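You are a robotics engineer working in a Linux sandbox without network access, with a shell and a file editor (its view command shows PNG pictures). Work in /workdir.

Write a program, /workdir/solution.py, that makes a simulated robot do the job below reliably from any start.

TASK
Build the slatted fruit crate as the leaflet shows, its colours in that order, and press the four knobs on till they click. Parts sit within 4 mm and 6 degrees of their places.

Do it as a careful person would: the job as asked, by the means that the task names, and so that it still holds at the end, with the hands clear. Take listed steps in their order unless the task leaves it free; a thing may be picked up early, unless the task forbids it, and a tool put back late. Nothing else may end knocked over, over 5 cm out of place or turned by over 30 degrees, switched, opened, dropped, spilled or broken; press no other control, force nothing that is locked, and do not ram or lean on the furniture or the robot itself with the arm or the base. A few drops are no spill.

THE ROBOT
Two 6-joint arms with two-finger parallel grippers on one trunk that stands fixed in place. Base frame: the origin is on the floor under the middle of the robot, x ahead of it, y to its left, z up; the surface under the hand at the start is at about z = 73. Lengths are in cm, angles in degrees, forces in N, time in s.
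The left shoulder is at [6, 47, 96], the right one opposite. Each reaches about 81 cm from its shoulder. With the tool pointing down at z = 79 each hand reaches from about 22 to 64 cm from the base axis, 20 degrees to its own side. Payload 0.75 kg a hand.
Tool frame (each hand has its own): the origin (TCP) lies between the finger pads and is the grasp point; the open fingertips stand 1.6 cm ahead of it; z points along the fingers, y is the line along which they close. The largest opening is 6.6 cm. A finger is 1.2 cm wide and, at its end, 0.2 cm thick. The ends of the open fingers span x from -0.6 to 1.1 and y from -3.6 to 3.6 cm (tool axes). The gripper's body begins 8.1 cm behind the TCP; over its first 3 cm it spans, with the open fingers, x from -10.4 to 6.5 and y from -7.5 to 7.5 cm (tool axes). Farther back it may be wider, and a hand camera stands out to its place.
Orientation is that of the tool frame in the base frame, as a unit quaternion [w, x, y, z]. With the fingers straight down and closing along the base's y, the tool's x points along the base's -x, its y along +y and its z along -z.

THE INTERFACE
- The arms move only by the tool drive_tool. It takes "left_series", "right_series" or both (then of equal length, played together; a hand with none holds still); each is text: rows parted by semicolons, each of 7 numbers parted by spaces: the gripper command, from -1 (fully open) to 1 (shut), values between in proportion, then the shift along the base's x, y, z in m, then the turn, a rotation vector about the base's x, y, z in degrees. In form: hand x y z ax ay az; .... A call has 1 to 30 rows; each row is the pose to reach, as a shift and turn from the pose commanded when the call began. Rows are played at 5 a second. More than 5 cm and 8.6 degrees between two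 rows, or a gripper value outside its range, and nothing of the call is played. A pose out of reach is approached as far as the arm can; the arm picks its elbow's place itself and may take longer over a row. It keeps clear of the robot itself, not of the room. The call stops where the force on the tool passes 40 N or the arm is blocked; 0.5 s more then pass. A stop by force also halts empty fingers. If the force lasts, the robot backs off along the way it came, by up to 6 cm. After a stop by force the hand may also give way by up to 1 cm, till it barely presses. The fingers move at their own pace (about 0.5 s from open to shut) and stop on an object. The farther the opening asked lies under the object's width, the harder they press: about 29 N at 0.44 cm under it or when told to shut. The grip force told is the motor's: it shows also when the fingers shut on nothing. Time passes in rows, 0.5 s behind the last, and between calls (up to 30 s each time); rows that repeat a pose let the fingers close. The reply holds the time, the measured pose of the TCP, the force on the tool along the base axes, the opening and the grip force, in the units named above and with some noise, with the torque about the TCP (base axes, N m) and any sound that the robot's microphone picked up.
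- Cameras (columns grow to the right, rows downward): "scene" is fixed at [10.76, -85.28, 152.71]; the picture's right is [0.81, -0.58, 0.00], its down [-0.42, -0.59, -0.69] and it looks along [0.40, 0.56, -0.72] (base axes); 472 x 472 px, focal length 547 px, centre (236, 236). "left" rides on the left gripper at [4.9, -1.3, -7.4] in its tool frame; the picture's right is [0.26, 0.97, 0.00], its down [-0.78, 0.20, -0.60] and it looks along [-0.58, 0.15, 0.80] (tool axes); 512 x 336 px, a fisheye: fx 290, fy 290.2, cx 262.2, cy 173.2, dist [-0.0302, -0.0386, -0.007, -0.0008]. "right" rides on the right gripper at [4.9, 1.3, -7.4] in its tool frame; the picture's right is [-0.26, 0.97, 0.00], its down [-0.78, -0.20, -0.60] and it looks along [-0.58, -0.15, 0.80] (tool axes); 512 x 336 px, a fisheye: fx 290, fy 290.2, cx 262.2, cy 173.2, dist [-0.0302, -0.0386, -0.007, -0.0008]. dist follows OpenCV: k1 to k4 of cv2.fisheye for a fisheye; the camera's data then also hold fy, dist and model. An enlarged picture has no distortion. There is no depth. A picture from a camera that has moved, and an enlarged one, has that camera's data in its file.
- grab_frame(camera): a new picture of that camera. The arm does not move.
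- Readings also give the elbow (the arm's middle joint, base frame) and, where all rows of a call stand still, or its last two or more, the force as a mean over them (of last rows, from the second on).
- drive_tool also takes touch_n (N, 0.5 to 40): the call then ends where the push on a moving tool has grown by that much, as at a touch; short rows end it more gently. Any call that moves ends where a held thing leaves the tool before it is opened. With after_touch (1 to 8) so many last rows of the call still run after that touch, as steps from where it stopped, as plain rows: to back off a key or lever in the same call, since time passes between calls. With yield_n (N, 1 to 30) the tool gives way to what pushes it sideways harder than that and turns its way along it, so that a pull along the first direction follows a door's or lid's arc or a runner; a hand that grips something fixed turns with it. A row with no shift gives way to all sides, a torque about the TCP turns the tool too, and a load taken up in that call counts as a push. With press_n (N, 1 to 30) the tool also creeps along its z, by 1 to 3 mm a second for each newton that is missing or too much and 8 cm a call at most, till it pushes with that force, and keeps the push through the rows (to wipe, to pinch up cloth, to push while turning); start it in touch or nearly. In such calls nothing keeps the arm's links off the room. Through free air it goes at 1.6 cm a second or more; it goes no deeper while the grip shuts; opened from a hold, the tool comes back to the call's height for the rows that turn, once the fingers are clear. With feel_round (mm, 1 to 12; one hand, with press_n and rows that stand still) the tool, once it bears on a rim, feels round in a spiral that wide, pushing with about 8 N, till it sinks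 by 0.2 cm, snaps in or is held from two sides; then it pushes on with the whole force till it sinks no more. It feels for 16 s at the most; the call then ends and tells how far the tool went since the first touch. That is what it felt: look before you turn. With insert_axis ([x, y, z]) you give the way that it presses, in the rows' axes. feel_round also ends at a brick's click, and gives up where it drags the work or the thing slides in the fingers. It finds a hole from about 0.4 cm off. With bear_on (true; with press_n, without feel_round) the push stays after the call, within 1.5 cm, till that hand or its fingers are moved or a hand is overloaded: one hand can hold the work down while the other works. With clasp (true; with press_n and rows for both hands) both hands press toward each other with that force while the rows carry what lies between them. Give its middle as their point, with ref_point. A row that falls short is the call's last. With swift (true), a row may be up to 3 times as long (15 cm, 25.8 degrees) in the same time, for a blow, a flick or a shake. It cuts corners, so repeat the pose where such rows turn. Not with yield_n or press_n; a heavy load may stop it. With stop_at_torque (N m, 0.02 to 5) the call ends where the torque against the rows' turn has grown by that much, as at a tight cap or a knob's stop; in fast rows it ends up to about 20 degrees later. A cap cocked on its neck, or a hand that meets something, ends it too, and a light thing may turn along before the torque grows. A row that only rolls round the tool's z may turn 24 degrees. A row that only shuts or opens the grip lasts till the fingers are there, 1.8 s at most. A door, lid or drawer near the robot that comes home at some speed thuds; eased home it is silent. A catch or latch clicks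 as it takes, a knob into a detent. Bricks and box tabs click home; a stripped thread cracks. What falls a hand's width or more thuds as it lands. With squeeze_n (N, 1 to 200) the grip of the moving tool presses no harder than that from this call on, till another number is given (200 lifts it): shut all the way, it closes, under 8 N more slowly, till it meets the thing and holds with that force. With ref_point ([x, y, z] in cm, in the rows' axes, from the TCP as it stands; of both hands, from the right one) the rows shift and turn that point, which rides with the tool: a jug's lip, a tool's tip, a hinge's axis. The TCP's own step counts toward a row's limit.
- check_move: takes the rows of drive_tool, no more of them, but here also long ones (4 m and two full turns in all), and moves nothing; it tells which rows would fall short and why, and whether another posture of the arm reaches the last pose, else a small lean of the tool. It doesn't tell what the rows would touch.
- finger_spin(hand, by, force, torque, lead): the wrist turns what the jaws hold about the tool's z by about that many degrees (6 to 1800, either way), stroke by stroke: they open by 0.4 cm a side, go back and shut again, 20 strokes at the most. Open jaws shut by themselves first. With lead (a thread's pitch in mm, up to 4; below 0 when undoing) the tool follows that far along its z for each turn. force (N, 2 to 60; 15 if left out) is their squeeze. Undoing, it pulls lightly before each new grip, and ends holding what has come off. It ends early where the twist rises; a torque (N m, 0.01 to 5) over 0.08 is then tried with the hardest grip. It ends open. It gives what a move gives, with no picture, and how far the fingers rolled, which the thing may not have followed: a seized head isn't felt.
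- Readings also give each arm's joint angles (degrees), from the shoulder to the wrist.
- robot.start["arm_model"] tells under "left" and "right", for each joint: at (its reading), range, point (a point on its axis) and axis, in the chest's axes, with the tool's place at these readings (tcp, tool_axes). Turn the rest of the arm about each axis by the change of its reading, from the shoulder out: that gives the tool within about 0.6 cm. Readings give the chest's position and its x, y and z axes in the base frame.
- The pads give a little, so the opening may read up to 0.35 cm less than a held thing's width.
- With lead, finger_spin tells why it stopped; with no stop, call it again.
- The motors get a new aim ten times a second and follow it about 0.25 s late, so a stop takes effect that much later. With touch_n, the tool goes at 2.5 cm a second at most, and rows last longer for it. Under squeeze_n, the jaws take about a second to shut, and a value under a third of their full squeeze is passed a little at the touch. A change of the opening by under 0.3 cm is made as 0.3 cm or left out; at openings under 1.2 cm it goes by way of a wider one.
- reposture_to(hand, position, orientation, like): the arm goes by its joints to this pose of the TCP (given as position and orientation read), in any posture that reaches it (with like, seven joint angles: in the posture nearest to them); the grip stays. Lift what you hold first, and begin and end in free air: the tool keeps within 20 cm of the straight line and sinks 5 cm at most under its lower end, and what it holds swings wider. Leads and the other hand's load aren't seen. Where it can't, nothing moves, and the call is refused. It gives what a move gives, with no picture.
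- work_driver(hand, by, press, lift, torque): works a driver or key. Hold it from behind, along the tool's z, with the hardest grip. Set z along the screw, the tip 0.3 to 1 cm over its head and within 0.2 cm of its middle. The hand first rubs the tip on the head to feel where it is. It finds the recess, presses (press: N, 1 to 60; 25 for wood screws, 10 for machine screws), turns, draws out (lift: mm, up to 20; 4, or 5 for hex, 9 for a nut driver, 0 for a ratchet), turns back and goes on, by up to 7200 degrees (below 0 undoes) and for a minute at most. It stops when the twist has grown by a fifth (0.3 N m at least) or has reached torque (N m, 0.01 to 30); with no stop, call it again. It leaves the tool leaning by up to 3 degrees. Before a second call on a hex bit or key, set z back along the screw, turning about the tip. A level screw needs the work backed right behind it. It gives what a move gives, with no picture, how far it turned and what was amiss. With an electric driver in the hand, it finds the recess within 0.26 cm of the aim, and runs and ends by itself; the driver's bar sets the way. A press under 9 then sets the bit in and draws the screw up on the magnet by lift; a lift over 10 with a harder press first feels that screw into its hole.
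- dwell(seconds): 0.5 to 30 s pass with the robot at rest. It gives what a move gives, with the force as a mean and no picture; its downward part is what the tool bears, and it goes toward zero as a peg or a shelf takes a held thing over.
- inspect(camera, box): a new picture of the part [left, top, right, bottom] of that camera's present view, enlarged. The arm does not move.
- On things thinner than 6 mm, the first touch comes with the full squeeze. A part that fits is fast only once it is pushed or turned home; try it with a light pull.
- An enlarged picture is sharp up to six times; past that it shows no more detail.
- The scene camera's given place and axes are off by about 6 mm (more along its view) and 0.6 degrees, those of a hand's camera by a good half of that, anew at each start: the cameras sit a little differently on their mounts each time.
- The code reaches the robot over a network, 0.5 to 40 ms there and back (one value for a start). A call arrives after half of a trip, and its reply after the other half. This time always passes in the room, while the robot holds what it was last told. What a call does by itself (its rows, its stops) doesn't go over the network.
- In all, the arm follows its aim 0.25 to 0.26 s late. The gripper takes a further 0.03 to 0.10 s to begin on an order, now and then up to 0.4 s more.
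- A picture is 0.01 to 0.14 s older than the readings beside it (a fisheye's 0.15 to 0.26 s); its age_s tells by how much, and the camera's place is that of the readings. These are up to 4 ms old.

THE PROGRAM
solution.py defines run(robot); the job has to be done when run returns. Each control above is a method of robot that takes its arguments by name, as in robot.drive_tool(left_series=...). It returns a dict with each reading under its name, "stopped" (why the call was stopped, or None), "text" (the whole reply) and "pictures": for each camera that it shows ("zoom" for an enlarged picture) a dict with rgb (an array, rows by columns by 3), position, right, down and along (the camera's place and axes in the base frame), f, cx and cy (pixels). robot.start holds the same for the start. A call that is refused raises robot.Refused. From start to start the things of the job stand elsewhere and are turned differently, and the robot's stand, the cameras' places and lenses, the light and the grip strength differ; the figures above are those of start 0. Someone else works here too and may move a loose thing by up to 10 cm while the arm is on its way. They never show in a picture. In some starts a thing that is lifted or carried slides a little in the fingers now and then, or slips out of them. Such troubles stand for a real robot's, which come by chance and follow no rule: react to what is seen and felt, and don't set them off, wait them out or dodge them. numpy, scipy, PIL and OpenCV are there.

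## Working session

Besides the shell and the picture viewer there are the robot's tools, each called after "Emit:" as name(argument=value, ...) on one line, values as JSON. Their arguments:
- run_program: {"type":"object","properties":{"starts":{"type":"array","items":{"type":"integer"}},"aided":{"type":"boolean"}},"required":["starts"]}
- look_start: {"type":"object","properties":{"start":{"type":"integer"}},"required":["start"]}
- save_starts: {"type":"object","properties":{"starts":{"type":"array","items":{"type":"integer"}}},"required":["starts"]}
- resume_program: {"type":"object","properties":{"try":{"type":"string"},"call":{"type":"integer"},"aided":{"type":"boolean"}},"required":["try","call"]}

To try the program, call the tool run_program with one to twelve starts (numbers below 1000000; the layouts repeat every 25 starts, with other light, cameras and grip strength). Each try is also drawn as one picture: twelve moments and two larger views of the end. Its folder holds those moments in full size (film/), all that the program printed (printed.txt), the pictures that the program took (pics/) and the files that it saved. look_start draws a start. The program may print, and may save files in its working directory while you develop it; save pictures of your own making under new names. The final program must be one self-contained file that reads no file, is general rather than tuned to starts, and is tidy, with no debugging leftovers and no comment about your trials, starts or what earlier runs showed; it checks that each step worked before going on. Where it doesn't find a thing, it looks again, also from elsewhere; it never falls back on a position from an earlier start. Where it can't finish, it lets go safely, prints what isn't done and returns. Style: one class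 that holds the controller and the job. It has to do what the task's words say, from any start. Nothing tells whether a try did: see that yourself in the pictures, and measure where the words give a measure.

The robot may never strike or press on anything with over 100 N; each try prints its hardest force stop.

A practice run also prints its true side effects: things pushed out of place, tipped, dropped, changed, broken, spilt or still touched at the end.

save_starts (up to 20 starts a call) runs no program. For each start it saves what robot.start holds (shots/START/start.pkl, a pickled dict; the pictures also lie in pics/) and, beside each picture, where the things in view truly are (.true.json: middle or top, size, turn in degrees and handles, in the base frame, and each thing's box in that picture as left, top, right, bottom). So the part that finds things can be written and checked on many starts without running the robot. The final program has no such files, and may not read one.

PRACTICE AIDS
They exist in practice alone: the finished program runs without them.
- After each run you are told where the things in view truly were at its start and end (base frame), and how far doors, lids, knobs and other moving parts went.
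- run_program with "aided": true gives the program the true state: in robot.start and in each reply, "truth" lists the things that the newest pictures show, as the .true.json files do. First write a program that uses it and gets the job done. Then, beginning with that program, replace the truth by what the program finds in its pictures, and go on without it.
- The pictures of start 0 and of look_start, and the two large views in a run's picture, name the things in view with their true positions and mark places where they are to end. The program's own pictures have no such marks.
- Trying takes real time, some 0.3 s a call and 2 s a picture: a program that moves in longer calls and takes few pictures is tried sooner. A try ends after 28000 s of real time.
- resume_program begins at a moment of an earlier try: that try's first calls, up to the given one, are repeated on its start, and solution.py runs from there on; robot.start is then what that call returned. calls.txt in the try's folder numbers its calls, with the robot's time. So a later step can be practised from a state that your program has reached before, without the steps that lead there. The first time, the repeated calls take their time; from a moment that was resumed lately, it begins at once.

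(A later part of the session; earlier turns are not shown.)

```bash
cd /workdir; ls; ls dev src runs; wc -l src/*.py
```

```text
__pycache__
dev
pics
runs
shots
solution.py
src
start0
dev:
__pycache__
an1.py
an2.py
an3.py
an4.py
an5.py
bench.py
build.sh
cal1.py
cal2.py
cal3.py
cal4.py
cal5.py
cal6.py
col.py
dry.py
ed.py
fin.py
fv.py
holds.py
hook.py
hue.py
lib.py
m1.py
mont.py
off.py
per1.py
sb.py
show.py
top.py

runs:
002_start1
003_start0
004_start0
005_start1
006_start0
007_start0
008_start5
009_start0
009_start11
009_start2
009_start3
009_start5
009_start6
009_start8
009_start9
010_start5
011_start2
011_start9
012_start2
012_start5
012_start9
013_start2
013_start3
013_start8
013_start9
014_start2
014_start3
014_start8
014_start9
015_start0
015_start1
015_start10
015_start11
015_start4
015_start5
015_start6
015_start7

src:
a_head.py
b_arm.py
c_move.py
d_see.py
e_plan.py
f_hand.py
g_job.py
t_motion.py
  325 src/a_head.py
   96 src/b_arm.py
   80 src/c_move.py
  443 src/d_see.py
  199 src/e_plan.py
  255 src/f_hand.py
   94 src/g_job.py
   63 src/t_motion.py
 1555 total
```

```bash
cd /workdir; cat src/a_head.py
```

```text
"""Builds the slatted fruit crate.

Both arms and the scene camera are calibrated on the slats' holes, the table is mapped, the crate floor is drawn
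within the right arm's upright reach, and that arm threads the slats on the posts and presses the knobs on.
Whatever lies too far or on its side is first laid ready. Lengths are in cm, angles in radians, poses 4 x 4."""
import itertools
from types import SimpleNamespace as Record

import cv2
import numpy as np
from scipy.optimize import least_squares
from scipy.spatial import ConvexHull
from scipy.spatial.distance import pdist
from scipy.spatial.transform import Rotation

RAD = np.pi / 180
DOWN = np.diag([-1.0, 1.0, -1.0])
UP = np.array([0.0, 0.0, 1.0])
TABLE, MAT = 73.0, 73.9
MAT_HALF = np.array([17.75, 39.0])
POST_X, POST_Y, POST_TOP, FIRST_SEAT, THICK = 9.8, 6.8, 13.2, 2.05, 1.4
POSTS = np.array([[x, y, 0] for x in (-POST_X, POST_X) for y in (-POST_Y, POST_Y)])
HOLE = {"short": POST_Y, "long": POST_X, "handle": POST_Y, "knob": 0.0}
OPEN, REACH = 6.6, 59.3
# How far from its hole a slat is held while it is threaded: there the hand's camera sees hole and post.
CHOKE = 2.9
ON_POSTS = ("threaded", "built")
# For each joint: the range in use, the stretch at its ends that is shunned, and the slack that friction leaves.
LOW, HIGH = np.array([-100, -60, 34, -165, 15, -165]) * RAD, np.array([100, 67, 150, 165, 121, 165]) * RAD
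SHUNNED = np.array([10, 10, 20, 20, 10, 20]) * RAD
SLACK = np.array([0.17, 0.8, 0.2, 0.12, 0.2, 0.12]) * RAD
TIP_CORNERS = np.array([[0.97, -3.34, 1.6], [0.97, 3.34, 1.6]])
LEAFLET = [("short", "wood"), ("long", "blue"), ("short", "wood"), ("long", "yellow"), ("short", "wood"),
           ("long", "pink"), ("handle", "teal")]
# Hue, its half width (degrees) and least saturation in the plane of log(R/G) and log(B/G).
HUES = {"red": (-6, 14, 0.42), "pink": (27, 17, 0.33), "blue": (110, 17, 0.35), "table": (143, 19, 0.09),
        "teal": (181, 16, 0.36), "yellow": (-81, 10, 0.58), "wood": (-68, 22, 0.2)}
# Where the hands look from: x, y, z, then yaw, pitch and roll in degrees. From its first viewpoint an arm hides
# little from a scene camera on its own side.
VIEWPOINTS = {
    "right": [(28, -10, 102, 0, 0, 0), (30, -30, 102, 0, 10, 0), (42, -12, 99, 15, -12, 0), (40, -22, 98, 85, 0, 0),
              (45, -18, 97, 165, 0, 0), (48, -42, 99, 140, 0, 0), (42, -60, 98, 75, 0, -15), (44, -52, 99, 0, -10, 0),
              (30, -52, 100, 0, 10, 0), (44, -30, 95, 0, 0, 18), (42, -34, 98, -85, 0, 0), (38, -10, 98, -85, -15, 0),
              (32, -28, 93, -20, 0, -18), (46, -38, 93, -130, 0, 0), (39, -9, 98, 80, 10, 0)],
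    "left": [(28, 14, 102, 0, 5, 0), (40, 12, 98, -15, -12, 0), (42, 30, 98, -85, 0, 0), (47, 20, 97, -165, 0, 0),
             (38, 8, 98, 85, -15, 0), (42, 24, 95, 0, 0, 18), (32, 18, 93, 10, 0, -18), (36, 14, 99, -80, -15, 0),
             (45, 28, 94, 130, 0, 0)]}
CELL = 1 / 3
GRID = np.stack(np.meshgrid(np.arange(14, 92, CELL), np.arange(-82, 52, CELL), indexing="ij"), -1)


class Setback(Exception):
    """A step did not work and has to be tried anew."""


def turn(vector):
    vector = np.asarray(vector, float)
    return Rotation.from_rotvec(vector.reshape(-1, 3)).as_matrix().reshape(vector.shape + (3,))


def turn_of(matrix):
    return Rotation.from_matrix(matrix.reshape(-1, 3, 3)).as_rotvec().reshape(matrix.shape[:-1])


def about(axis, angle):
    """Rotation about x, y or z (0, 1, 2) by one angle or an array of them."""
    c, s = np.cos(angle), np.sin(angle)
    i, j = (axis + 1) % 3, (axis + 2) % 3
    matrix = np.zeros(np.shape(angle) + (3, 3))
    matrix[..., axis, axis] = 1
    matrix[..., i, i], matrix[..., i, j], matrix[..., j, i], matrix[..., j, j] = c, -s, s, c
    return matrix


def frame(rotation=np.eye(3), place=(0, 0, 0)):
    pose = np.zeros(np.broadcast_shapes(np.shape(rotation)[:-2], np.shape(place)[:-1]) + (4, 4))
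    pose[..., :3, :3], pose[..., :3, 3], pose[..., 3, 3] = rotation, place, 1
    return pose


def step_frame(step):
    return frame(turn(step[..., 3:]), step[..., :3])


def step_of(pose):
    return np.concatenate([pose[..., :3, 3], turn_of(pose[..., :3, :3])], -1)


def inverse(pose):
    back = np.swapaxes(pose[..., :3, :3], -1, -2)
    return frame(back, -(back @ pose[..., :3, 3:])[..., 0])


def carry(pose, points):
    """Points given in a pose's frame, in its parent's; many poses give one set each."""
    points = np.asarray(points, float)
    place = pose[..., :3, 3] if points.ndim == 1 or pose.ndim == 2 else pose[..., None, :3, 3]
    return points @ np.swapaxes(pose[..., :3, :3], -1, -2) + place


def shifted(pose, shift):
    return frame(pose[..., :3, :3], pose[..., :3, 3] + shift)


def length(vector):
    return np.linalg.norm(vector, axis=-1)


def unit(vector):
    return vector / (length(vector)[..., None] + 1e-12)


def tamed(misfits, scale):
    """Vectors of misfit in one row, shortened so that their squares grow only slowly beyond the scale."""
    size = (length(misfits)[..., None] / scale) ** 2 + 1e-9
    return (misfits * np.sqrt(np.log1p(size) / size)).ravel()


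def wrap(angle, period=2 * np.pi):
    return (angle + period / 2) % period - period / 2


def yaw_of(pose):
    return np.arctan2(pose[..., 1, 0], pose[..., 0, 0])


def combos(*choices):
    """Every combination of the choices, as one array for each of them."""
    return np.array(list(itertools.product(*choices)), float).T


def block(xs, ys, zs):
    return combos(xs, ys, zs).T


def lathe(profile, x=0.0, y=0.0):
    angle = np.arange(24) * np.pi / 12
    return np.vstack([np.c_[x + r * np.cos(angle), y + r * np.sin(angle), np.full(24, z)] for r, z in profile])


def planes_of(points):
    """Six outward planes round a convex piece: its faces if it has eight corners, else its bounding box."""
    if len(points) != 8:
        points = block(*zip(points.min(0), points.max(0)))
    planes = []
    for face in ((0, 1, 2), (4, 5, 6), (0, 1, 4), (2, 3, 6), (0, 2, 4), (1, 3, 5)):
        a, b, c = points[list(face)]
        normal = unit(np.cross(b - a, c - a))
        normal *= np.sign(normal @ (a - points.mean(0)))
        planes.append(np.r_[normal, -normal @ a])
    return np.array(planes)


def gap(planes, points):
    """How far each point lies outside each solid at least; below zero inside it."""
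    return (np.tensordot(points, planes[..., :3], (-1, -1)) + planes[..., 3]).max(-1)


def entry(planes, eye, points):
    """Where the sight line to each point enters each solid: 0 at the eye, 1 at the point, infinite if never."""
    start = planes[..., :3] @ eye + planes[..., 3]
    slope = np.tensordot(points - eye, planes[..., :3], (-1, -1)) + 1e-9
    cross = -start / slope
    near, far = np.where(slope < 0, cross, -np.inf).max(-1), np.where(slope > 0, cross, np.inf).min(-1)
    return np.where((near < far) & (far > 0), near, np.inf)


def shape_of(pieces, bores=()):
    """A thing made of convex pieces. Its edge samples hold place, direction, both faces' normals and outside."""
    edges, owners = [], []
    for number, points in enumerate(pieces):
        hull = ConvexHull(points)
        normals = hull.equations[:, :3]
        for face, others in enumerate(hull.neighbors):
            for corner, other in enumerate(others):
                if other > face and normals[face] @ normals[other] < 0.9999:
                    a, b = points[np.delete(hull.simplices[face], corner)]
                    count = int(np.ceil(length(b - a) / 0.55))
                    edges += [(a + (b - a) * (k + 0.5) / count, unit(b - a), normals[face], normals[other],
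                               normals[face] + normals[other]) for k in range(count)]
                    owners += count * [number]
    cloud = np.unique(np.round(np.array(edges)[:, 0] / 0.2), axis=0) * 0.2
    for x, z, side in bores:
        for inward in about(2, np.arange(16) * np.pi / 8)[..., 0]:
            edges.append(([x, 0, z] - 0.475 * inward, np.cross(UP, inward), side * UP, 0 * UP, inward))
            owners.append(0)
    return Record(edges=np.array(edges), owners=np.array(owners), cloud=cloud, pieces=pieces, corners=np.vstack(pieces),
                  planes=np.array([planes_of(points) for points in pieces]))


def slat_shape(post, extras=()):
    body = block((-post - 1.1, post + 1.1), (-1.1, 1.1), (-THICK / 2, THICK / 2))
    return shape_of([body, *extras], [(end * post, side * THICK / 2, side) for end in (-1, 1) for side in (-1, 1)])


SHAPES = {
    "short": slat_shape(POST_Y),
    "long": slat_shape(POST_X),
    "handle": slat_shape(POST_Y, [block((-4.5, 4.5), (-0.7, 0.7), (2.9, 4.1)),
                                  block((-4.2, -3.0), (-0.6, 0.6), (0.7, 2.9)),
                                  block((3.0, 4.2), (-0.6, 0.6), (0.7, 2.9))]),
    "knob": shape_of([lathe([(0.88, -1.1), (1.06, -0.83), (1.15, 0.1), (0.94, 0.75), (0.48, 1.05), (0.1, 1.1)])],
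                     [(0, -1.1, -1)]),
    "crate": shape_of(
        [block((-10.9, 10.9), (y - 1.1, y + 1.1), (0.6, FIRST_SEAT)) for y in (-POST_Y, POST_Y)]
        + [block((x - 1.8, x + 1.8), (-7.9, 7.9), (0, 0.6)) for x in np.linspace(-9.1, 9.1, 5)]
        + [lathe([(0.4, FIRST_SEAT), (0.4, POST_TOP - 0.5), (0.2, POST_TOP)], x, y)
           for x, y, _ in POSTS]),
}


def seats_of(layer):
    """Where the two slats of a layer belong in the crate's frame."""
    height = FIRST_SEAT + (layer + 0.5) * THICK
    if LEAFLET[layer][0] == "long":
        return [frame(place=[0, side * POST_Y, height]) for side in (-1, 1)]
    return [frame(about(2, np.pi / 2), [side * POST_X, 0, height]) for side in (-1, 1)]


SLIDES = frame(place=block((-0.8, 0.8, -1.8, 1.8), [0], [0]))
STEPS = [Record(kind=kind, colour=colour, seats=seats_of(layer)) for layer, (kind, colour) in enumerate(LEAFLET)]
STEPS.append(Record(kind="knob", colour="red", seats=frame(place=POSTS + POST_TOP * UP)))


def finger(side, opening=0.0, hollow=0.0):
    """The corners of one finger in the tool frame; toward the palm its inner face falls back by the hollow."""
    return np.array([[(0.6, 3.0)[back] * across + (0.4, 0.1)[back],
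                      side * (opening / 2 + ((0, hollow), (0.25, 2.4))[out][back]), (1.6, -7.0)[back]]
                     for across in (-1, 1) for out in (0, 1) for back in (0, 1)])


def skin(corners, spacing):
    """Points all over the faces of a solid with eight corners."""
    counts = [int(length(corners[k] - corners[0]) / spacing) + 2 for k in (4, 2, 1)]
    shares = combos(*(np.linspace(0, 1, count) for count in counts)).T
    shares = shares[((shares == 0) | (shares == 1)).any(1), None]
    return np.where(block((0, 1), (0, 1), (0, 1)), shares, 1 - shares).prod(-1) @ corners


FINGER_SKIN = np.vstack([skin(finger(side), 0.8) for side in (-1, 1)])
FINGER_SIDE = np.repeat([[0, -0.5, 0], [0, 0.5, 0]], len(FINGER_SKIN) // 2, 0)
BODY = np.array([block((-2.2, 2.2), (-7.5, 7.5), (-11.2, -7.6)), block((-3.2, 6.6), (-3.4, 3.4), (-22.0, -7.4)),
                 block((-10.6, -3.2), (-2.6, 2.6), (-15.0, -7.6))])
BODY_SKIN = np.vstack([skin(corners, 1.4) for corners in BODY])


def pinching(rotation, point, depth):
    """The tool's pose with this point between the pads, that deep behind the fingertips."""
    return frame(rotation, point - 0.42 * rotation[..., 0] - (1.6 - np.asarray(depth))[..., None] * rotation[..., 2])


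def squared(hold, nominal):
    """A hold with only those changes from the nominal one that flat pads allow: a slide and a turn between them."""
    change = step_of(hold @ inverse(nominal))
    return step_frame(change * [1, 0, 1, 0, 1, 0]) @ nominal


def roll_of(pose):
    return np.arctan2(pose[..., 2, 1], pose[..., 2, 2])


def lying(pose):
    return pose[..., 2, 2] < 0.57


def knob_pose(pose):
    """A knob's pose without the turn about its bore: upright, or rolled about a level x axis."""
    x, y, z = pose[:3, 2]
    return frame(about(2, np.arctan2(x, -y)) @ about(0, np.arccos(z)) if lying(pose) else np.eye(3), pose[:3, 3])


def cells_of(points):
    index = np.rint((points[..., :2] - GRID[0, 0]) / CELL).astype(int)
    return np.clip(index[..., 0], 0, GRID.shape[0] - 1), np.clip(index[..., 1], 0, GRID.shape[1] - 1)


def depth_in(mask):
    return CELL * cv2.distanceTransform(np.uint8(mask), cv2.DIST_L2, 5)


def spine_of(kind):
    return np.outer(np.linspace(-1, 1, 11), [HOLE[kind], 0, 0])


def bent(angle, dist):
    square = angle * angle
    return angle * (1 + square * (dist[0] + square * (dist[1] + square * (dist[2] + square * dist[3]))))


def pixels(view, points):
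    local = carry(inverse(view.pose), points)
    side = length(local[..., :2]) + 1e-9
    angle = np.minimum(np.arctan2(side, local[..., 2]), 1.35)
    radius = np.tan(angle) if view.dist is None else bent(angle, view.dist)
    return local[..., :2] * (radius / side)[..., None] * view.focal + view.centre


def rays(view, spots):
    flat = (spots - view.centre) / view.focal
    table = np.linspace(0, 1.35, 400)
    angle = np.arctan(length(flat)) if view.dist is None else np.interp(length(flat), bent(table, view.dist), table)
    return np.concatenate([unit(flat) * np.sin(angle)[..., None], np.cos(angle)[..., None]], -1)


def on_level(pose, ray, height):
    eye = carry(pose, 0 * ray)
    way = carry(pose, ray) - eye
    return eye + way * (height - eye[..., 2:]) / np.minimum(way[..., 2:], -1e-3)


def gripper_black(colours):
    return (colours.max(-1) < 80) & (np.ptp(colours, axis=-1) < 20)


def likeness(colours, name, washed=0.0):
    """How much the colours look like the named one; a sheen may have washed it out, which counts that much."""
    logs = np.log(colours + 8)
    a, b = logs[..., 0] - logs[..., 1], logs[..., 2] - logs[..., 1]
    hue, width, least = HUES[name]
    off, saturation = wrap(np.arctan2(b, a) - hue * RAD) / (width * RAD), np.hypot(a, b)
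    like = np.maximum(np.clip((saturation / least - 0.7) / 0.6, 0, 1), washed * np.clip((saturation - 0.04) / 0.1, 0, 1))
    like = like / (1 + off ** 6)
    return like * (1 - likeness(colours, "yellow")) if name == "wood" else like
```

```bash
cd /workdir; cat src/b_arm.py src/c_move.py
```

```text
class CrateBuilder:
    def __init__(self, robot):
        self.robot = robot
        self.now = robot.start
        self.left, self.right = self.new_arm("left"), self.new_arm("right")
        self.scene_error = np.eye(4)
        self.balance = {}
        self.parts, self.crate = [], None
        self.mat, self.table = None, None
        self.floor = np.full(GRID.shape[:2], MAT, np.float32)
        self.reserved = np.zeros(GRID.shape[:2], bool)
        self.botched = []
        self.clicked, self.silent_knobs = False, 0

    # Arms

    def new_arm(self, hand):
        model = self.now["arm_model"][hand]
        point, tcp = np.array(model["point"]), np.array(model["tcp"])
        upper = point[3] - point[1]
        arm = Record(hand=hand, shoulder=point[1] + self.now["chest position"],
                     links=(length(upper), length(point[5] - point[3]), length(tcp - point[5])),
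                     crook=np.arctan2(length(upper[:2]), upper[2]) - model["at"][1] * RAD,
                     errors=np.zeros(22), opening=OPEN, load=None, hold=None, nominal=None, source=None, parked=False,
                     aim=frame(DOWN, self.now[hand + "_position"]), way=np.zeros(6), drag=5.5)
        arm.mount = inverse(self.reading(arm)) @ self.camera_frame(self.now["pictures"][hand])
        return arm

    def reading(self, arm):
        w, x, y, z = self.now[arm.hand + "_orientation"]
        return frame(Rotation.from_quat([x, y, z, w]).as_matrix(), self.now[arm.hand + "_position"])

    @staticmethod
    def forward(arm, q):
        upper, fore, hand = arm.links
        base = about(2, q[..., 0])
        forearm = base @ about(1, q[..., 1] + q[..., 2])
        tool = forearm @ about(2, q[..., 3]) @ about(1, q[..., 4]) @ about(2, q[..., 5])
        elbow = arm.shoulder + upper * (base @ about(1, q[..., 1] + arm.crook))[..., 2]
        return frame(tool, elbow + fore * forearm[..., 2] + hand * tool[..., 2])

    @staticmethod
    def joints(arm, pose):
        upper, fore, hand = arm.links
        wrist = pose[..., :3, 3] - hand * pose[..., :3, 2] - arm.shoulder
        bend = np.arccos(np.clip((length(wrist) ** 2 - upper ** 2 - fore ** 2) / (2 * upper * fore), -1, 1))
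        swing = np.arctan2(wrist[..., 1], wrist[..., 0])
        lean = np.arctan2(length(wrist[..., :2]), wrist[..., 2])
        lean = lean - np.arctan2(fore * np.sin(bend), upper + fore * np.cos(bend))
        rest = np.swapaxes(about(2, swing) @ about(1, lean + bend), -1, -2) @ pose[..., :3, :3]
        return np.stack([swing, lean - arm.crook, bend + arm.crook, np.arctan2(rest[..., 1, 2], rest[..., 0, 2]),
                         np.arccos(np.clip(rest[..., 2, 2], -1, 1)),
                         np.arctan2(rest[..., 2, 1], -rest[..., 2, 0])], -1)

    @staticmethod
    def joint_errors(arm, q, errors):
        """How far the joints truly are from their readings: an offset each, and sag under the arm's weight."""
        forearm = about(1, q[..., 1] + q[..., 2])
        wrist = forearm @ about(2, q[..., 3])
        tool = (wrist @ about(1, q[..., 4]))[..., 2]
        lever = np.cross(UP, tool)
        elbow = 3.7 * forearm[..., 0, 2] + 0.8 * tool[..., 0]
        loads = np.stack([0 * elbow, elbow + 6.7 * np.sin(q[..., 1] + arm.crook) - 5, elbow - 3,
                          (lever * forearm[..., 2]).sum(-1), (lever * wrist[..., 1]).sum(-1), 0 * elbow], -1)
        return errors[:6] + loads * np.r_[0, errors[18:22], 0]

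    def true_tool(self, arm, q, errors=None):
        errors = arm.errors if errors is None else errors
        base = shifted(frame(turn(errors[15:18])), errors[12:15] + arm.shoulder) @ frame(place=-arm.shoulder)
        return base @ self.forward(arm, q + self.joint_errors(arm, q, errors))

    def true_joints(self, arm, pose):
        """The joint readings at which the tool truly has this pose."""
        base = shifted(frame(turn(arm.errors[15:18])), arm.errors[12:15] + arm.shoulder) @ frame(place=-arm.shoulder)
        q = self.joints(arm, inverse(base) @ pose)
        return q - self.joint_errors(arm, q - arm.errors[:6], arm.errors)

    def angles(self, arm):
        return self.joints(arm, self.reading(arm))

    def tool(self, arm):
        return self.true_tool(arm, self.angles(arm))

    def strain(self, arm, poses):
        """Zero for easy poses, rising toward the joints' limits and infinite beyond them."""
        q = self.true_joints(arm, poses)
        room = np.minimum(q - LOW, HIGH - q) / SHUNNED
        return np.where(room.min(-1) > 0, np.clip(1 - room, 0, 1).sum(-1), np.inf)

    @staticmethod
    def raised(arm, pose, rise):
        """The pose that much higher, drawn toward the shoulder where it would be out of reach."""
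        pose = shifted(pose, np.multiply.outer(rise, UP))
        wrist = pose[..., :3, 3] - arm.links[2] * pose[..., :3, 2] - arm.shoulder
        return shifted(pose, wrist * (np.minimum(1, (REACH + 0.2) / length(wrist)) - 1)[..., None])

    # Motion

    def play(self, arm, poses, **options):
        for first in range(0, len(poses), 30):
            batch = np.array(poses[first:first + 30])
            rows = np.c_[np.full(len(batch), 1 - 2 * arm.opening / OPEN), (batch[:, :3, 3] - arm.aim[:3, 3]) / 100,
                         turn_of(batch[:, :3, :3] @ arm.aim[:3, :3].T) / RAD]
            series = ";".join(" ".join(f"{value:.5f}" for value in row) for row in rows)
            self.now = self.robot.drive_tool(**{arm.hand + "_series": series}, **options)
            arm.aim = batch[-1]
            self.clicked |= any(sound in str(self.now.get("heard")) for sound in ("snap", "click"))
            if self.now["stopped"]:
                arm.aim, arm.way = self.reading(arm), np.zeros(6)
                raise Setback(f"the {arm.hand} arm {self.now['stopped']}")

    def reached(self, arm):
        """The pose that the command would have if the tool trailed it by the joints' slack alone."""
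        return self.forward(arm, self.angles(arm) + arm.way * SLACK)

    def lead(self, arm, poses, pace=1.0):
        """Takes the tool through true poses. The rows count from where it has got to, so what it trails is made up."""
        q, rows, arm.aim = self.angles(arm), [], self.reached(arm)
        command = q + arm.way * SLACK
        for goal in self.true_joints(arm, np.reshape(poses, (-1, 4, 4))):
            arm.way, q = np.where(abs(goal - q) > 0.06 * RAD, np.sign(goal - q), arm.way), goal
            start, command = command, goal + arm.way * SLACK
            fine = self.forward(arm, np.linspace(start, command, 21))
            steps = step_of(inverse(fine[:-1]) @ fine[1:])
            count = int(20 / pace * max(length(steps[:, :3]).max() / 4.6, length(steps[:, 3:]).max() / (8.2 * RAD))) + 1
            rows += list(self.forward(arm, np.linspace(start, command, count + 1)[1:]))
        self.play(arm, rows)

    def grip(self, arm, opening, **options):
        arm.opening = opening
        self.play(arm, [arm.aim], **options)
        return self.now[arm.hand + "_opening"]

    def travel(self, arm, goal):
        """Goes to a pose by way of the lowest level that passes over everything."""
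        tops, ends, routes = self.heights(2.0), (self.tool(arm), goal), []
        for level in range(78, 112, 3):
            rises = [max(0, level - pose[2, 3]) for pose in ends]
            up, down = (self.raised(arm, pose, np.linspace(0, rise, int(np.ceil(rise / 4.4)) + 1))
                        for pose, rise in zip(ends, rises))
            path = self.true_tool(arm, np.linspace(*self.true_joints(arm, np.array([up[-1], down[-1]])), 40))
            room = self.clearance(path, max(arm.opening, 2.4), tops)
            if arm.load:
                room = np.minimum(room, self.room(carry(path @ arm.hold, SHAPES[arm.load.kind].cloud), tops) - 1.5)
            cost = np.clip(2 - room, 0, 3).sum() + 0.02 * sum(rises)
            routes.append((cost + 30 * (rises[1] > 0 and np.isinf(self.strain(arm, down[-1]))), [*up[1:], *down[::-1]]))
        arm.parked = False
        self.lead(arm, min(routes, key=lambda route: route[0])[1])

    def park(self, arm):
        if not arm.parked:
            side = np.sign(arm.shoulder[1])
            self.travel(arm, frame(about(2, -20 * side * RAD) @ DOWN, [26, 42 * side, 108]))
            arm.parked = True

    def visit(self, arm, goal, opening=None):
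        self.park(self.left if arm is self.right else self.right)
        arm.opening = opening or arm.opening
        self.travel(arm, goal)

    def sink(self, arm, goal, rises, force=4.0):
        """Comes down on a pose by way of these heights over it, till it presses with that force or something clicks,
        and then eases off. Tells how high over the pose it has ended."""
        wound, height, clicked = np.zeros(3), np.inf, self.clicked
        for rise in rises:
            self.lead(arm, self.raised(arm, goal, max(rise, height - 0.3) if wound.any() else rise))
            push, height = self.now[arm.hand + "_ft_force"][2] - arm.drag, self.tool(arm)[2, 3] - goal[2, 3]
            wound = (wound + (arm.aim - self.reached(arm))[:3, 3]) * (push > 1.5)
            if push > force or self.clicked != clicked:
                break
        if wound.any():
            self.play(arm, shifted(arm.aim, np.outer((1 / 3, 2 / 3, 1), -wound)))
        return height

    def lift(self, arm, *rises, pace=1.0):
        self.lead(arm, self.raised(arm, self.tool(arm), np.array(rises)), pace)
```

```bash
cd /workdir; cat src/d_see.py | head -230
```

```text
    # Cameras

    @staticmethod
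    def camera_frame(picture):
        axes = np.array([picture["right"], picture["down"], picture["along"]]).T
        return frame(turn(turn_of(axes)), picture["position"])

    def new_view(self, picture, arm, whole=None):
        """A picture with its camera's true pose; an enlarged one of a hand's camera refers to the whole one."""
        view = Record(rgb=picture["rgb"], arm=arm, camera=arm.hand if arm else "scene", dist=picture.get("dist"),
                      given=self.camera_frame(picture), centre=np.array([picture["cx"], picture["cy"]]),
                      focal=np.array([picture["f"], picture.get("fy") or picture["f"]]), masks=np.zeros((0, 6, 4)))
        if arm:
            view.q = whole.q if whole else self.joints(arm, view.given @ inverse(arm.mount))
            view.zoom = inverse(whole.given) @ view.given if whole else np.eye(4)
            view.opening = self.now[arm.hand + "_opening"]
        self.locate(view)
        return view

    def look(self, arm):
        self.now = self.robot.dwell(seconds=0.5)
        return self.new_view(self.robot.grab_frame(camera=arm.hand)["pictures"][arm.hand], arm)

    def enlarge(self, whole, place, half):
        """An enlarged view of what lies within that many cm of a place."""
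        size = np.array(whole.rgb.shape[1::-1])
        side = int(np.clip(2 * half * whole.focal[0] / length(place - whole.pose[:3, 3]), 60, 200))
        left, top = np.clip(np.int32(pixels(whole, place) - side / 2), 0, size - side).tolist()
        reply = self.robot.inspect(camera=whole.camera, box=[left, top, left + side, top + side])
        return self.new_view(reply["pictures"]["zoom"], whole.arm, whole)

    def locate(self, view):
        if view.arm is None:
            view.pose = self.scene_error @ view.given
            return
        view.tool = self.true_tool(view.arm, view.q)
        view.pose = view.tool @ view.arm.mount @ step_frame(view.arm.errors[6:12]) @ view.zoom
        view.masks = np.array([planes_of(finger(side, view.opening, 0.8)) for side in (-1, 1)]) @ inverse(view.tool)

    def colours(self, view, points):
        """The white-balanced colours at rows of points, and whether the picture holds them."""
        spots = pixels(view, points).astype(np.float32)
        within = ((spots > 1) & (spots < np.array(view.rgb.shape[1::-1]) - 2)).all(-1)
        if view.dist is not None:
            within &= length((spots - view.centre) / view.focal) < 0.88
        colours = cv2.remap(view.rgb.astype(np.float32), spots, None, cv2.INTER_LINEAR)
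        return colours * self.balance.get(view.camera, 1), within

    def balance_white(self, views):
        points = np.dstack([GRID[66:132:2, 110:320:2], np.full((33, 105), MAT)])
        self.balance = {}
        for camera in {view.camera for view in views}:
            seen = [self.colours(view, points) for view in views if view.camera == camera]
            colours = np.vstack([colours[within] for colours, within in seen])
            bright = colours[colours.min(1) >= np.percentile(colours.min(1), 75)]
            white = np.median(bright[bright.max(1) <= max(250, np.percentile(bright.max(1), 20))], 0)
            self.balance[camera] = (white.mean() / white).astype(np.float32)

    @staticmethod
    def find_holes(view):
        """The sight lines to dark spots in coloured surroundings that have the size of a slat's hole."""
        value = cv2.GaussianBlur(view.rgb.max(2).astype(np.float32), (0, 0), 0.6)
        around = cv2.morphologyEx(value, cv2.MORPH_CLOSE, cv2.getStructuringElement(cv2.MORPH_ELLIPSE, (21, 21)))
        dark = (around - value) / (around + 10)
        _, label, stats, _ = cv2.connectedComponentsWithStats(np.uint8(dark > 0.42))
        found = []
        for number, (x, y, w, h, area) in enumerate(stats):
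            margin = min(x, y, value.shape[1] - x - w, value.shape[0] - y - h)
            if area < max(7, 0.5 * w * h) or max(w, h) > 21 or margin < 4:
                continue
            box = np.s_[y - 3:y + h + 3, x - 3:x + w + 3]
            near = cv2.dilate(np.uint8(label[box] == number), np.ones((3, 3)))
            ring = view.rgb[box][cv2.dilate(near, np.ones((3, 3))) > near].astype(float)
            if np.percentile(ring.min(1) / (ring.max(1) + 1), 70) > 0.75 or np.percentile(ring.max(1), 15) < 50:
                continue
            moments = cv2.moments(np.clip((dark[box] - 0.2) / 0.4, 0, 1) * near)
            spot = np.array([moments["m10"], moments["m01"]]) / moments["m00"] + [x - 3, y - 3]
            place = on_level(view.pose, rays(view, spot), MAT + THICK)
            size = np.pi * abs(np.linalg.det(pixels(view, place + 0.48 * np.eye(3)[:2]) - spot))
            if 0.35 * size < area < 1.9 * size and 15 < place[0] < 80 and -75 < place[1] < 50:
                found.append(spot)
        return rays(view, np.reshape(found, (-1, 2)))

    @staticmethod
    def find_fingertips(views):
        """The sight lines to the upper corners of the open fingers, which are all that stays dark in every view."""
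        brightest = np.max([view.rgb.max(2) for view in views], 0).astype(np.float32)
        dark = cv2.resize(brightest, None, fx=4, fy=4, interpolation=cv2.INTER_CUBIC) < 135
        _, label = cv2.connectedComponents(np.uint8(dark))
        corners = []
        for side in (-1, 1):
            u, v = np.int32(4 * pixels(views[0], carry(views[0].tool, [0.6, side * 3.5, 0.5])))
            spots = np.argwhere(label == label[v, u])[:, ::-1]
            corners.append((spots[(spots @ [-0.6 * side, -0.8]).argmax()] - 1.5) / 4)
        return rays(views[0], np.array(corners))

    def guess_errors(self, arm, views):
        """The offsets of the wrist's joints, roughly, at which an arm's views agree best on where the holes are."""
        offsets = combos([0], [0], [0], *3 * [np.arange(-7.5, 7.6, 1.5) * RAD]).T
        places = [on_level(self.forward(arm, view.q + offsets) @ arm.mount, view.holes, MAT + THICK) for view in views]
        agreement = [np.exp(-pdist(own, "sqeuclidean") / 2).sum() for own in np.concatenate(places, 1)]
        return np.r_[offsets[np.argmax(agreement)], np.zeros(16)]

    @staticmethod
    def gather(views, poses, marks, gate, apart):
        """Sorts the sight lines to holes by the marks that they pass, adding marks as needed and dropping those
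        that few views show. Returns the marks and, for each line kept, its view, its mark and its direction."""
        lines, foreign = [], 0
        for number, (view, pose) in enumerate(zip(views, poses)):
            if apart and view.camera != views[number - 1].camera:
                foreign = len(marks)
            for ray in view.holes:
                off = length(np.cross(carry(inverse(pose), marks), ray))
                off[:foreign] = np.inf
                if off.min(initial=np.inf) > gate:
                    marks, off = np.vstack([marks, on_level(pose, ray, MAT + THICK)]), np.r_[off, 0]
                lines.append((number, off.argmin(), *ray))
        lines = np.reshape(lines, (-1, 5))
        kept = np.bincount(lines[:, 1].astype(int), minlength=len(marks)) >= 3
        if kept.sum() < 8:
            raise Setback("the cameras do not agree on the holes")
        lines = lines[kept[lines[:, 1].astype(int)]]
        return marks[kept], lines[:, 0].astype(int), (np.cumsum(kept) - 1)[lines[:, 1].astype(int)], lines[:, 2:]

    def calibrate(self, views):
        """Adjusts both arms' errors, the cameras' mounts and the holes' places till all views agree on the holes."""
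        groups = [[view for view in views if view.camera == camera] for camera in ("right", "left", "scene")]
        views, arms = sum(groups, []), (self.right, self.left)
        for view in views:
            view.holes = self.find_holes(view)
        usual = np.r_[np.array([1, 1, 1, 2, 2, 2]) * RAD, [0.4] * 3, [0.6 * RAD] * 3, [0.5] * 3, [0.2 * RAD] * 3,
                      np.array([0.15, 0.15, 0.6, 0.6]) * RAD]
        usual = np.r_[usual, usual, [0.8] * 3, [0.7 * RAD] * 3]
        readings = [np.array([view.q for view in group]) for group in groups[:2]]
        fixed = np.array([view.given for view in groups[2]])
        tips = np.array([self.find_fingertips(group) for group in groups[:2]])

        def cameras(errors):
            hands = [self.true_tool(arm, q, own) @ arm.mount @ step_frame(own[6:12])
                     for arm, q, own in zip(arms, readings, (errors[:22], errors[22:44]))]
            return np.concatenate(hands + [fixed[0] @ step_frame(errors[44:]) @ inverse(fixed[0]) @ fixed])

        def misfit(unknown):
            pose, places = cameras(unknown[:50] * usual)[seen_in], unknown[50:].reshape(-1, 3)
            way = unit(np.einsum("nji,nj->ni", pose[:, :3, :3], places[mark] - pose[:, :3, 3]))
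            level = (places[:, 2:] - np.median(places[:, 2])) * 3
            corners = [unit(carry(inverse(arm.mount @ step_frame((unknown[:50] * usual)[first:first + 6])), TIP_CORNERS))
                       for arm, first in zip(arms, (6, 28))]
            return np.r_[tamed((way - sight) * sharpness, scale), 0.5 * scale * unknown[:50], tamed(level, 0.3),
                         tamed(60 * (corners - tips), scale)]

        found = np.r_[self.guess_errors(arms[0], groups[0]), self.guess_errors(arms[1], groups[1]), np.zeros(6)] / usual
        poses, marks = cameras(found * usual), np.zeros((0, 3))
        for stage, (gate, scale) in enumerate(((1.8, 3), (2.0, 2), (1.5, 1), (0.7, 0.5), (0.35, 0.3))):
            marks, seen_in, mark, sight = self.gather(views, poses, marks if stage > 2 else marks[:0], gate, stage == 0)
            sharpness = np.array([min(view.focal[0], 900) for view in views])[seen_in, None]
            result = least_squares(misfit, np.r_[found, marks.ravel()], max_nfev=25, ftol=1e-4)
            found, marks = result.x[:50], result.x[50:].reshape(-1, 3)
            poses = cameras(found * usual)
        misses = length(result.fun[:3 * len(mark)].reshape(-1, 3))
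        good = [mark[(misses < 0.5) & [views[k].arm is arm for k in seen_in]] for arm in (*arms, None)]
        if min(len(good[0]), len(good[1])) < 20 or len(set(good[1]) & {*good[0], *good[2]}) < 3:
            raise Setback("the arms' views do not agree on the holes")
        errors = found * usual
        lift = MAT + THICK - np.median(marks[:, 2])
        errors[[14, 36]] += lift
        self.right.errors, self.left.errors = errors[:22], errors[22:44]
        self.scene_error = shifted(poses[-1], lift * UP) @ inverse(fixed[-1])
        for view in views:
            self.locate(view)

    # Fitting shapes to pictures

    def things(self):
        return self.parts + ([self.crate] if self.crate else [])

    def solids(self, without, place):
        """The planes of the other things' pieces round a place, with the colour of each piece."""
        things = [thing for thing in self.things() if thing is not without and length(thing.pose[:3, 3] - place) < 35]
        planes = [SHAPES[thing.kind].planes @ inverse(thing.pose) for thing in things]
        colours = [thing.colour for thing, own in zip(things, planes) for _ in own]
        return np.concatenate(planes + [np.zeros((0, 6, 4))]), np.array(colours, str)

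    def edge_shifts(self, part, pose, view, reach, others, noise):
        """Seeks the part's visible edges within reach of where the pose puts them."""
        shape, eye = SHAPES[part.kind], view.pose[:3, 3]
        place, along, one, other, outside = np.swapaxes(shape.edges @ pose[:3, :3].T, 0, 1)
        place = place + pose[:3, 3]
        sight = unit(place - eye)
        facing = np.stack([(one * sight).sum(1), (other * sight).sum(1)])
        outline = (facing[0] < 0) != (facing[1] < 0)
        crease = (facing.max(0) < -0.15) & ((one * other).sum(1) < 0.6)
        across = unit(np.cross(along, sight))
        across *= np.sign((across * outside).sum(1))[:, None]
        wall = np.where(other.any(1), 0, np.where((outside * sight).sum(1) < 0, 1, -1))
        usable = np.flatnonzero((outline | crease) & (length(np.cross(along, sight)) > 0.2))
        place, across, outline, wall = place[usable], across[usable], outline[usable], wall[usable]
        solids = np.concatenate([shape.planes @ inverse(pose), others[0], view.masks])
        alike = np.r_[np.ones(len(shape.planes), bool), others[1] == part.colour, np.zeros(len(view.masks), bool)]
        beside = across * np.maximum(0.12, 3 * length(place - eye) / view.focal[0])[:, None]
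        outer, inner = entry(solids, eye, np.array([place + 0.12 * across, place - beside]))
        outer[np.arange(len(usable)), shape.owners[usable]] = np.inf
        blends = alike[outer.argmin(1)] & np.isfinite(outer.min(1)) & outline & (wall < 1)
        usable = (outer.min(1) > 0.98) & alike[inner.argmin(1)] & ~blends
        place, across, outline, wall = place[usable], across[usable], outline[usable], wall[usable, None]
        if not len(place):
            return None
        scale = length(pixels(view, place + 0.01 * across) - pixels(view, place)) / 0.01 + 1e-6
        step = np.maximum(0.7 / scale, reach / 9)
        colours, within = self.colours(view, place[:, None] + np.arange(-12, 13)[:, None] * (across * step[:, None])[:, None])
        inner, outer = likeness(colours[:, :20], part.colour, 0.5 * (part.colour != "wood")), likeness(colours[:, 5:], part.colour)
        if part.kind == "knob":
            inner = np.maximum.accumulate(inner, 1)
        inner, outer = (inner[:, 1:] + inner[:, :-1]) / 2, (outer[:, 1:] + outer[:, :-1]) / 2
        brightness = colours[:, 6:19].max((1, 2))
        slope = length(colours[:, 4:23] - colours[:, 2:21]) * np.clip(120 / (brightness[:, None] + 1), 1, 2.5)
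        darker = colours[:, 4:23].sum(2) < colours[:, 2:21].sum(2)
        contrast = np.where(outline[:, None], 1 - 0.85 * outer, outer)
        contrast = inner * np.where(wall, np.maximum(darker, contrast * (wall < 0)), contrast)
        score = slope * contrast * np.exp(-(np.arange(-9, 10) * step[:, None] / (reach + 1 / scale[:, None])) ** 2)
        rows, best = np.arange(len(place)), np.clip(score.argmax(1), 1, 17)
        around = np.stack([slope[rows, best + k] for k in (-1, 0, 1)])
        bend = np.minimum(around[0] - 2 * around[1] + around[2], -1e-3)
        shift = (best - 9 + np.clip(0.5 * (around[0] - around[2]) / bend, -1, 1)) * step
        strength = np.clip((score[rows, best] - 4) / 16, 0, 1)
        keep = within[:, 8:17].all(1) & within[rows, best + 1] & within[rows, best + 5]
        keep &= ~gripper_black(colours[:, 7:12]).all(1) & (brightness > 40)
        return Record(place=place[keep], across=across[keep], shift=shift[keep], scale=scale[keep],
                      spread=np.hypot(0.5 / scale[keep], noise), strength=strength[keep], outline=outline[keep])
```

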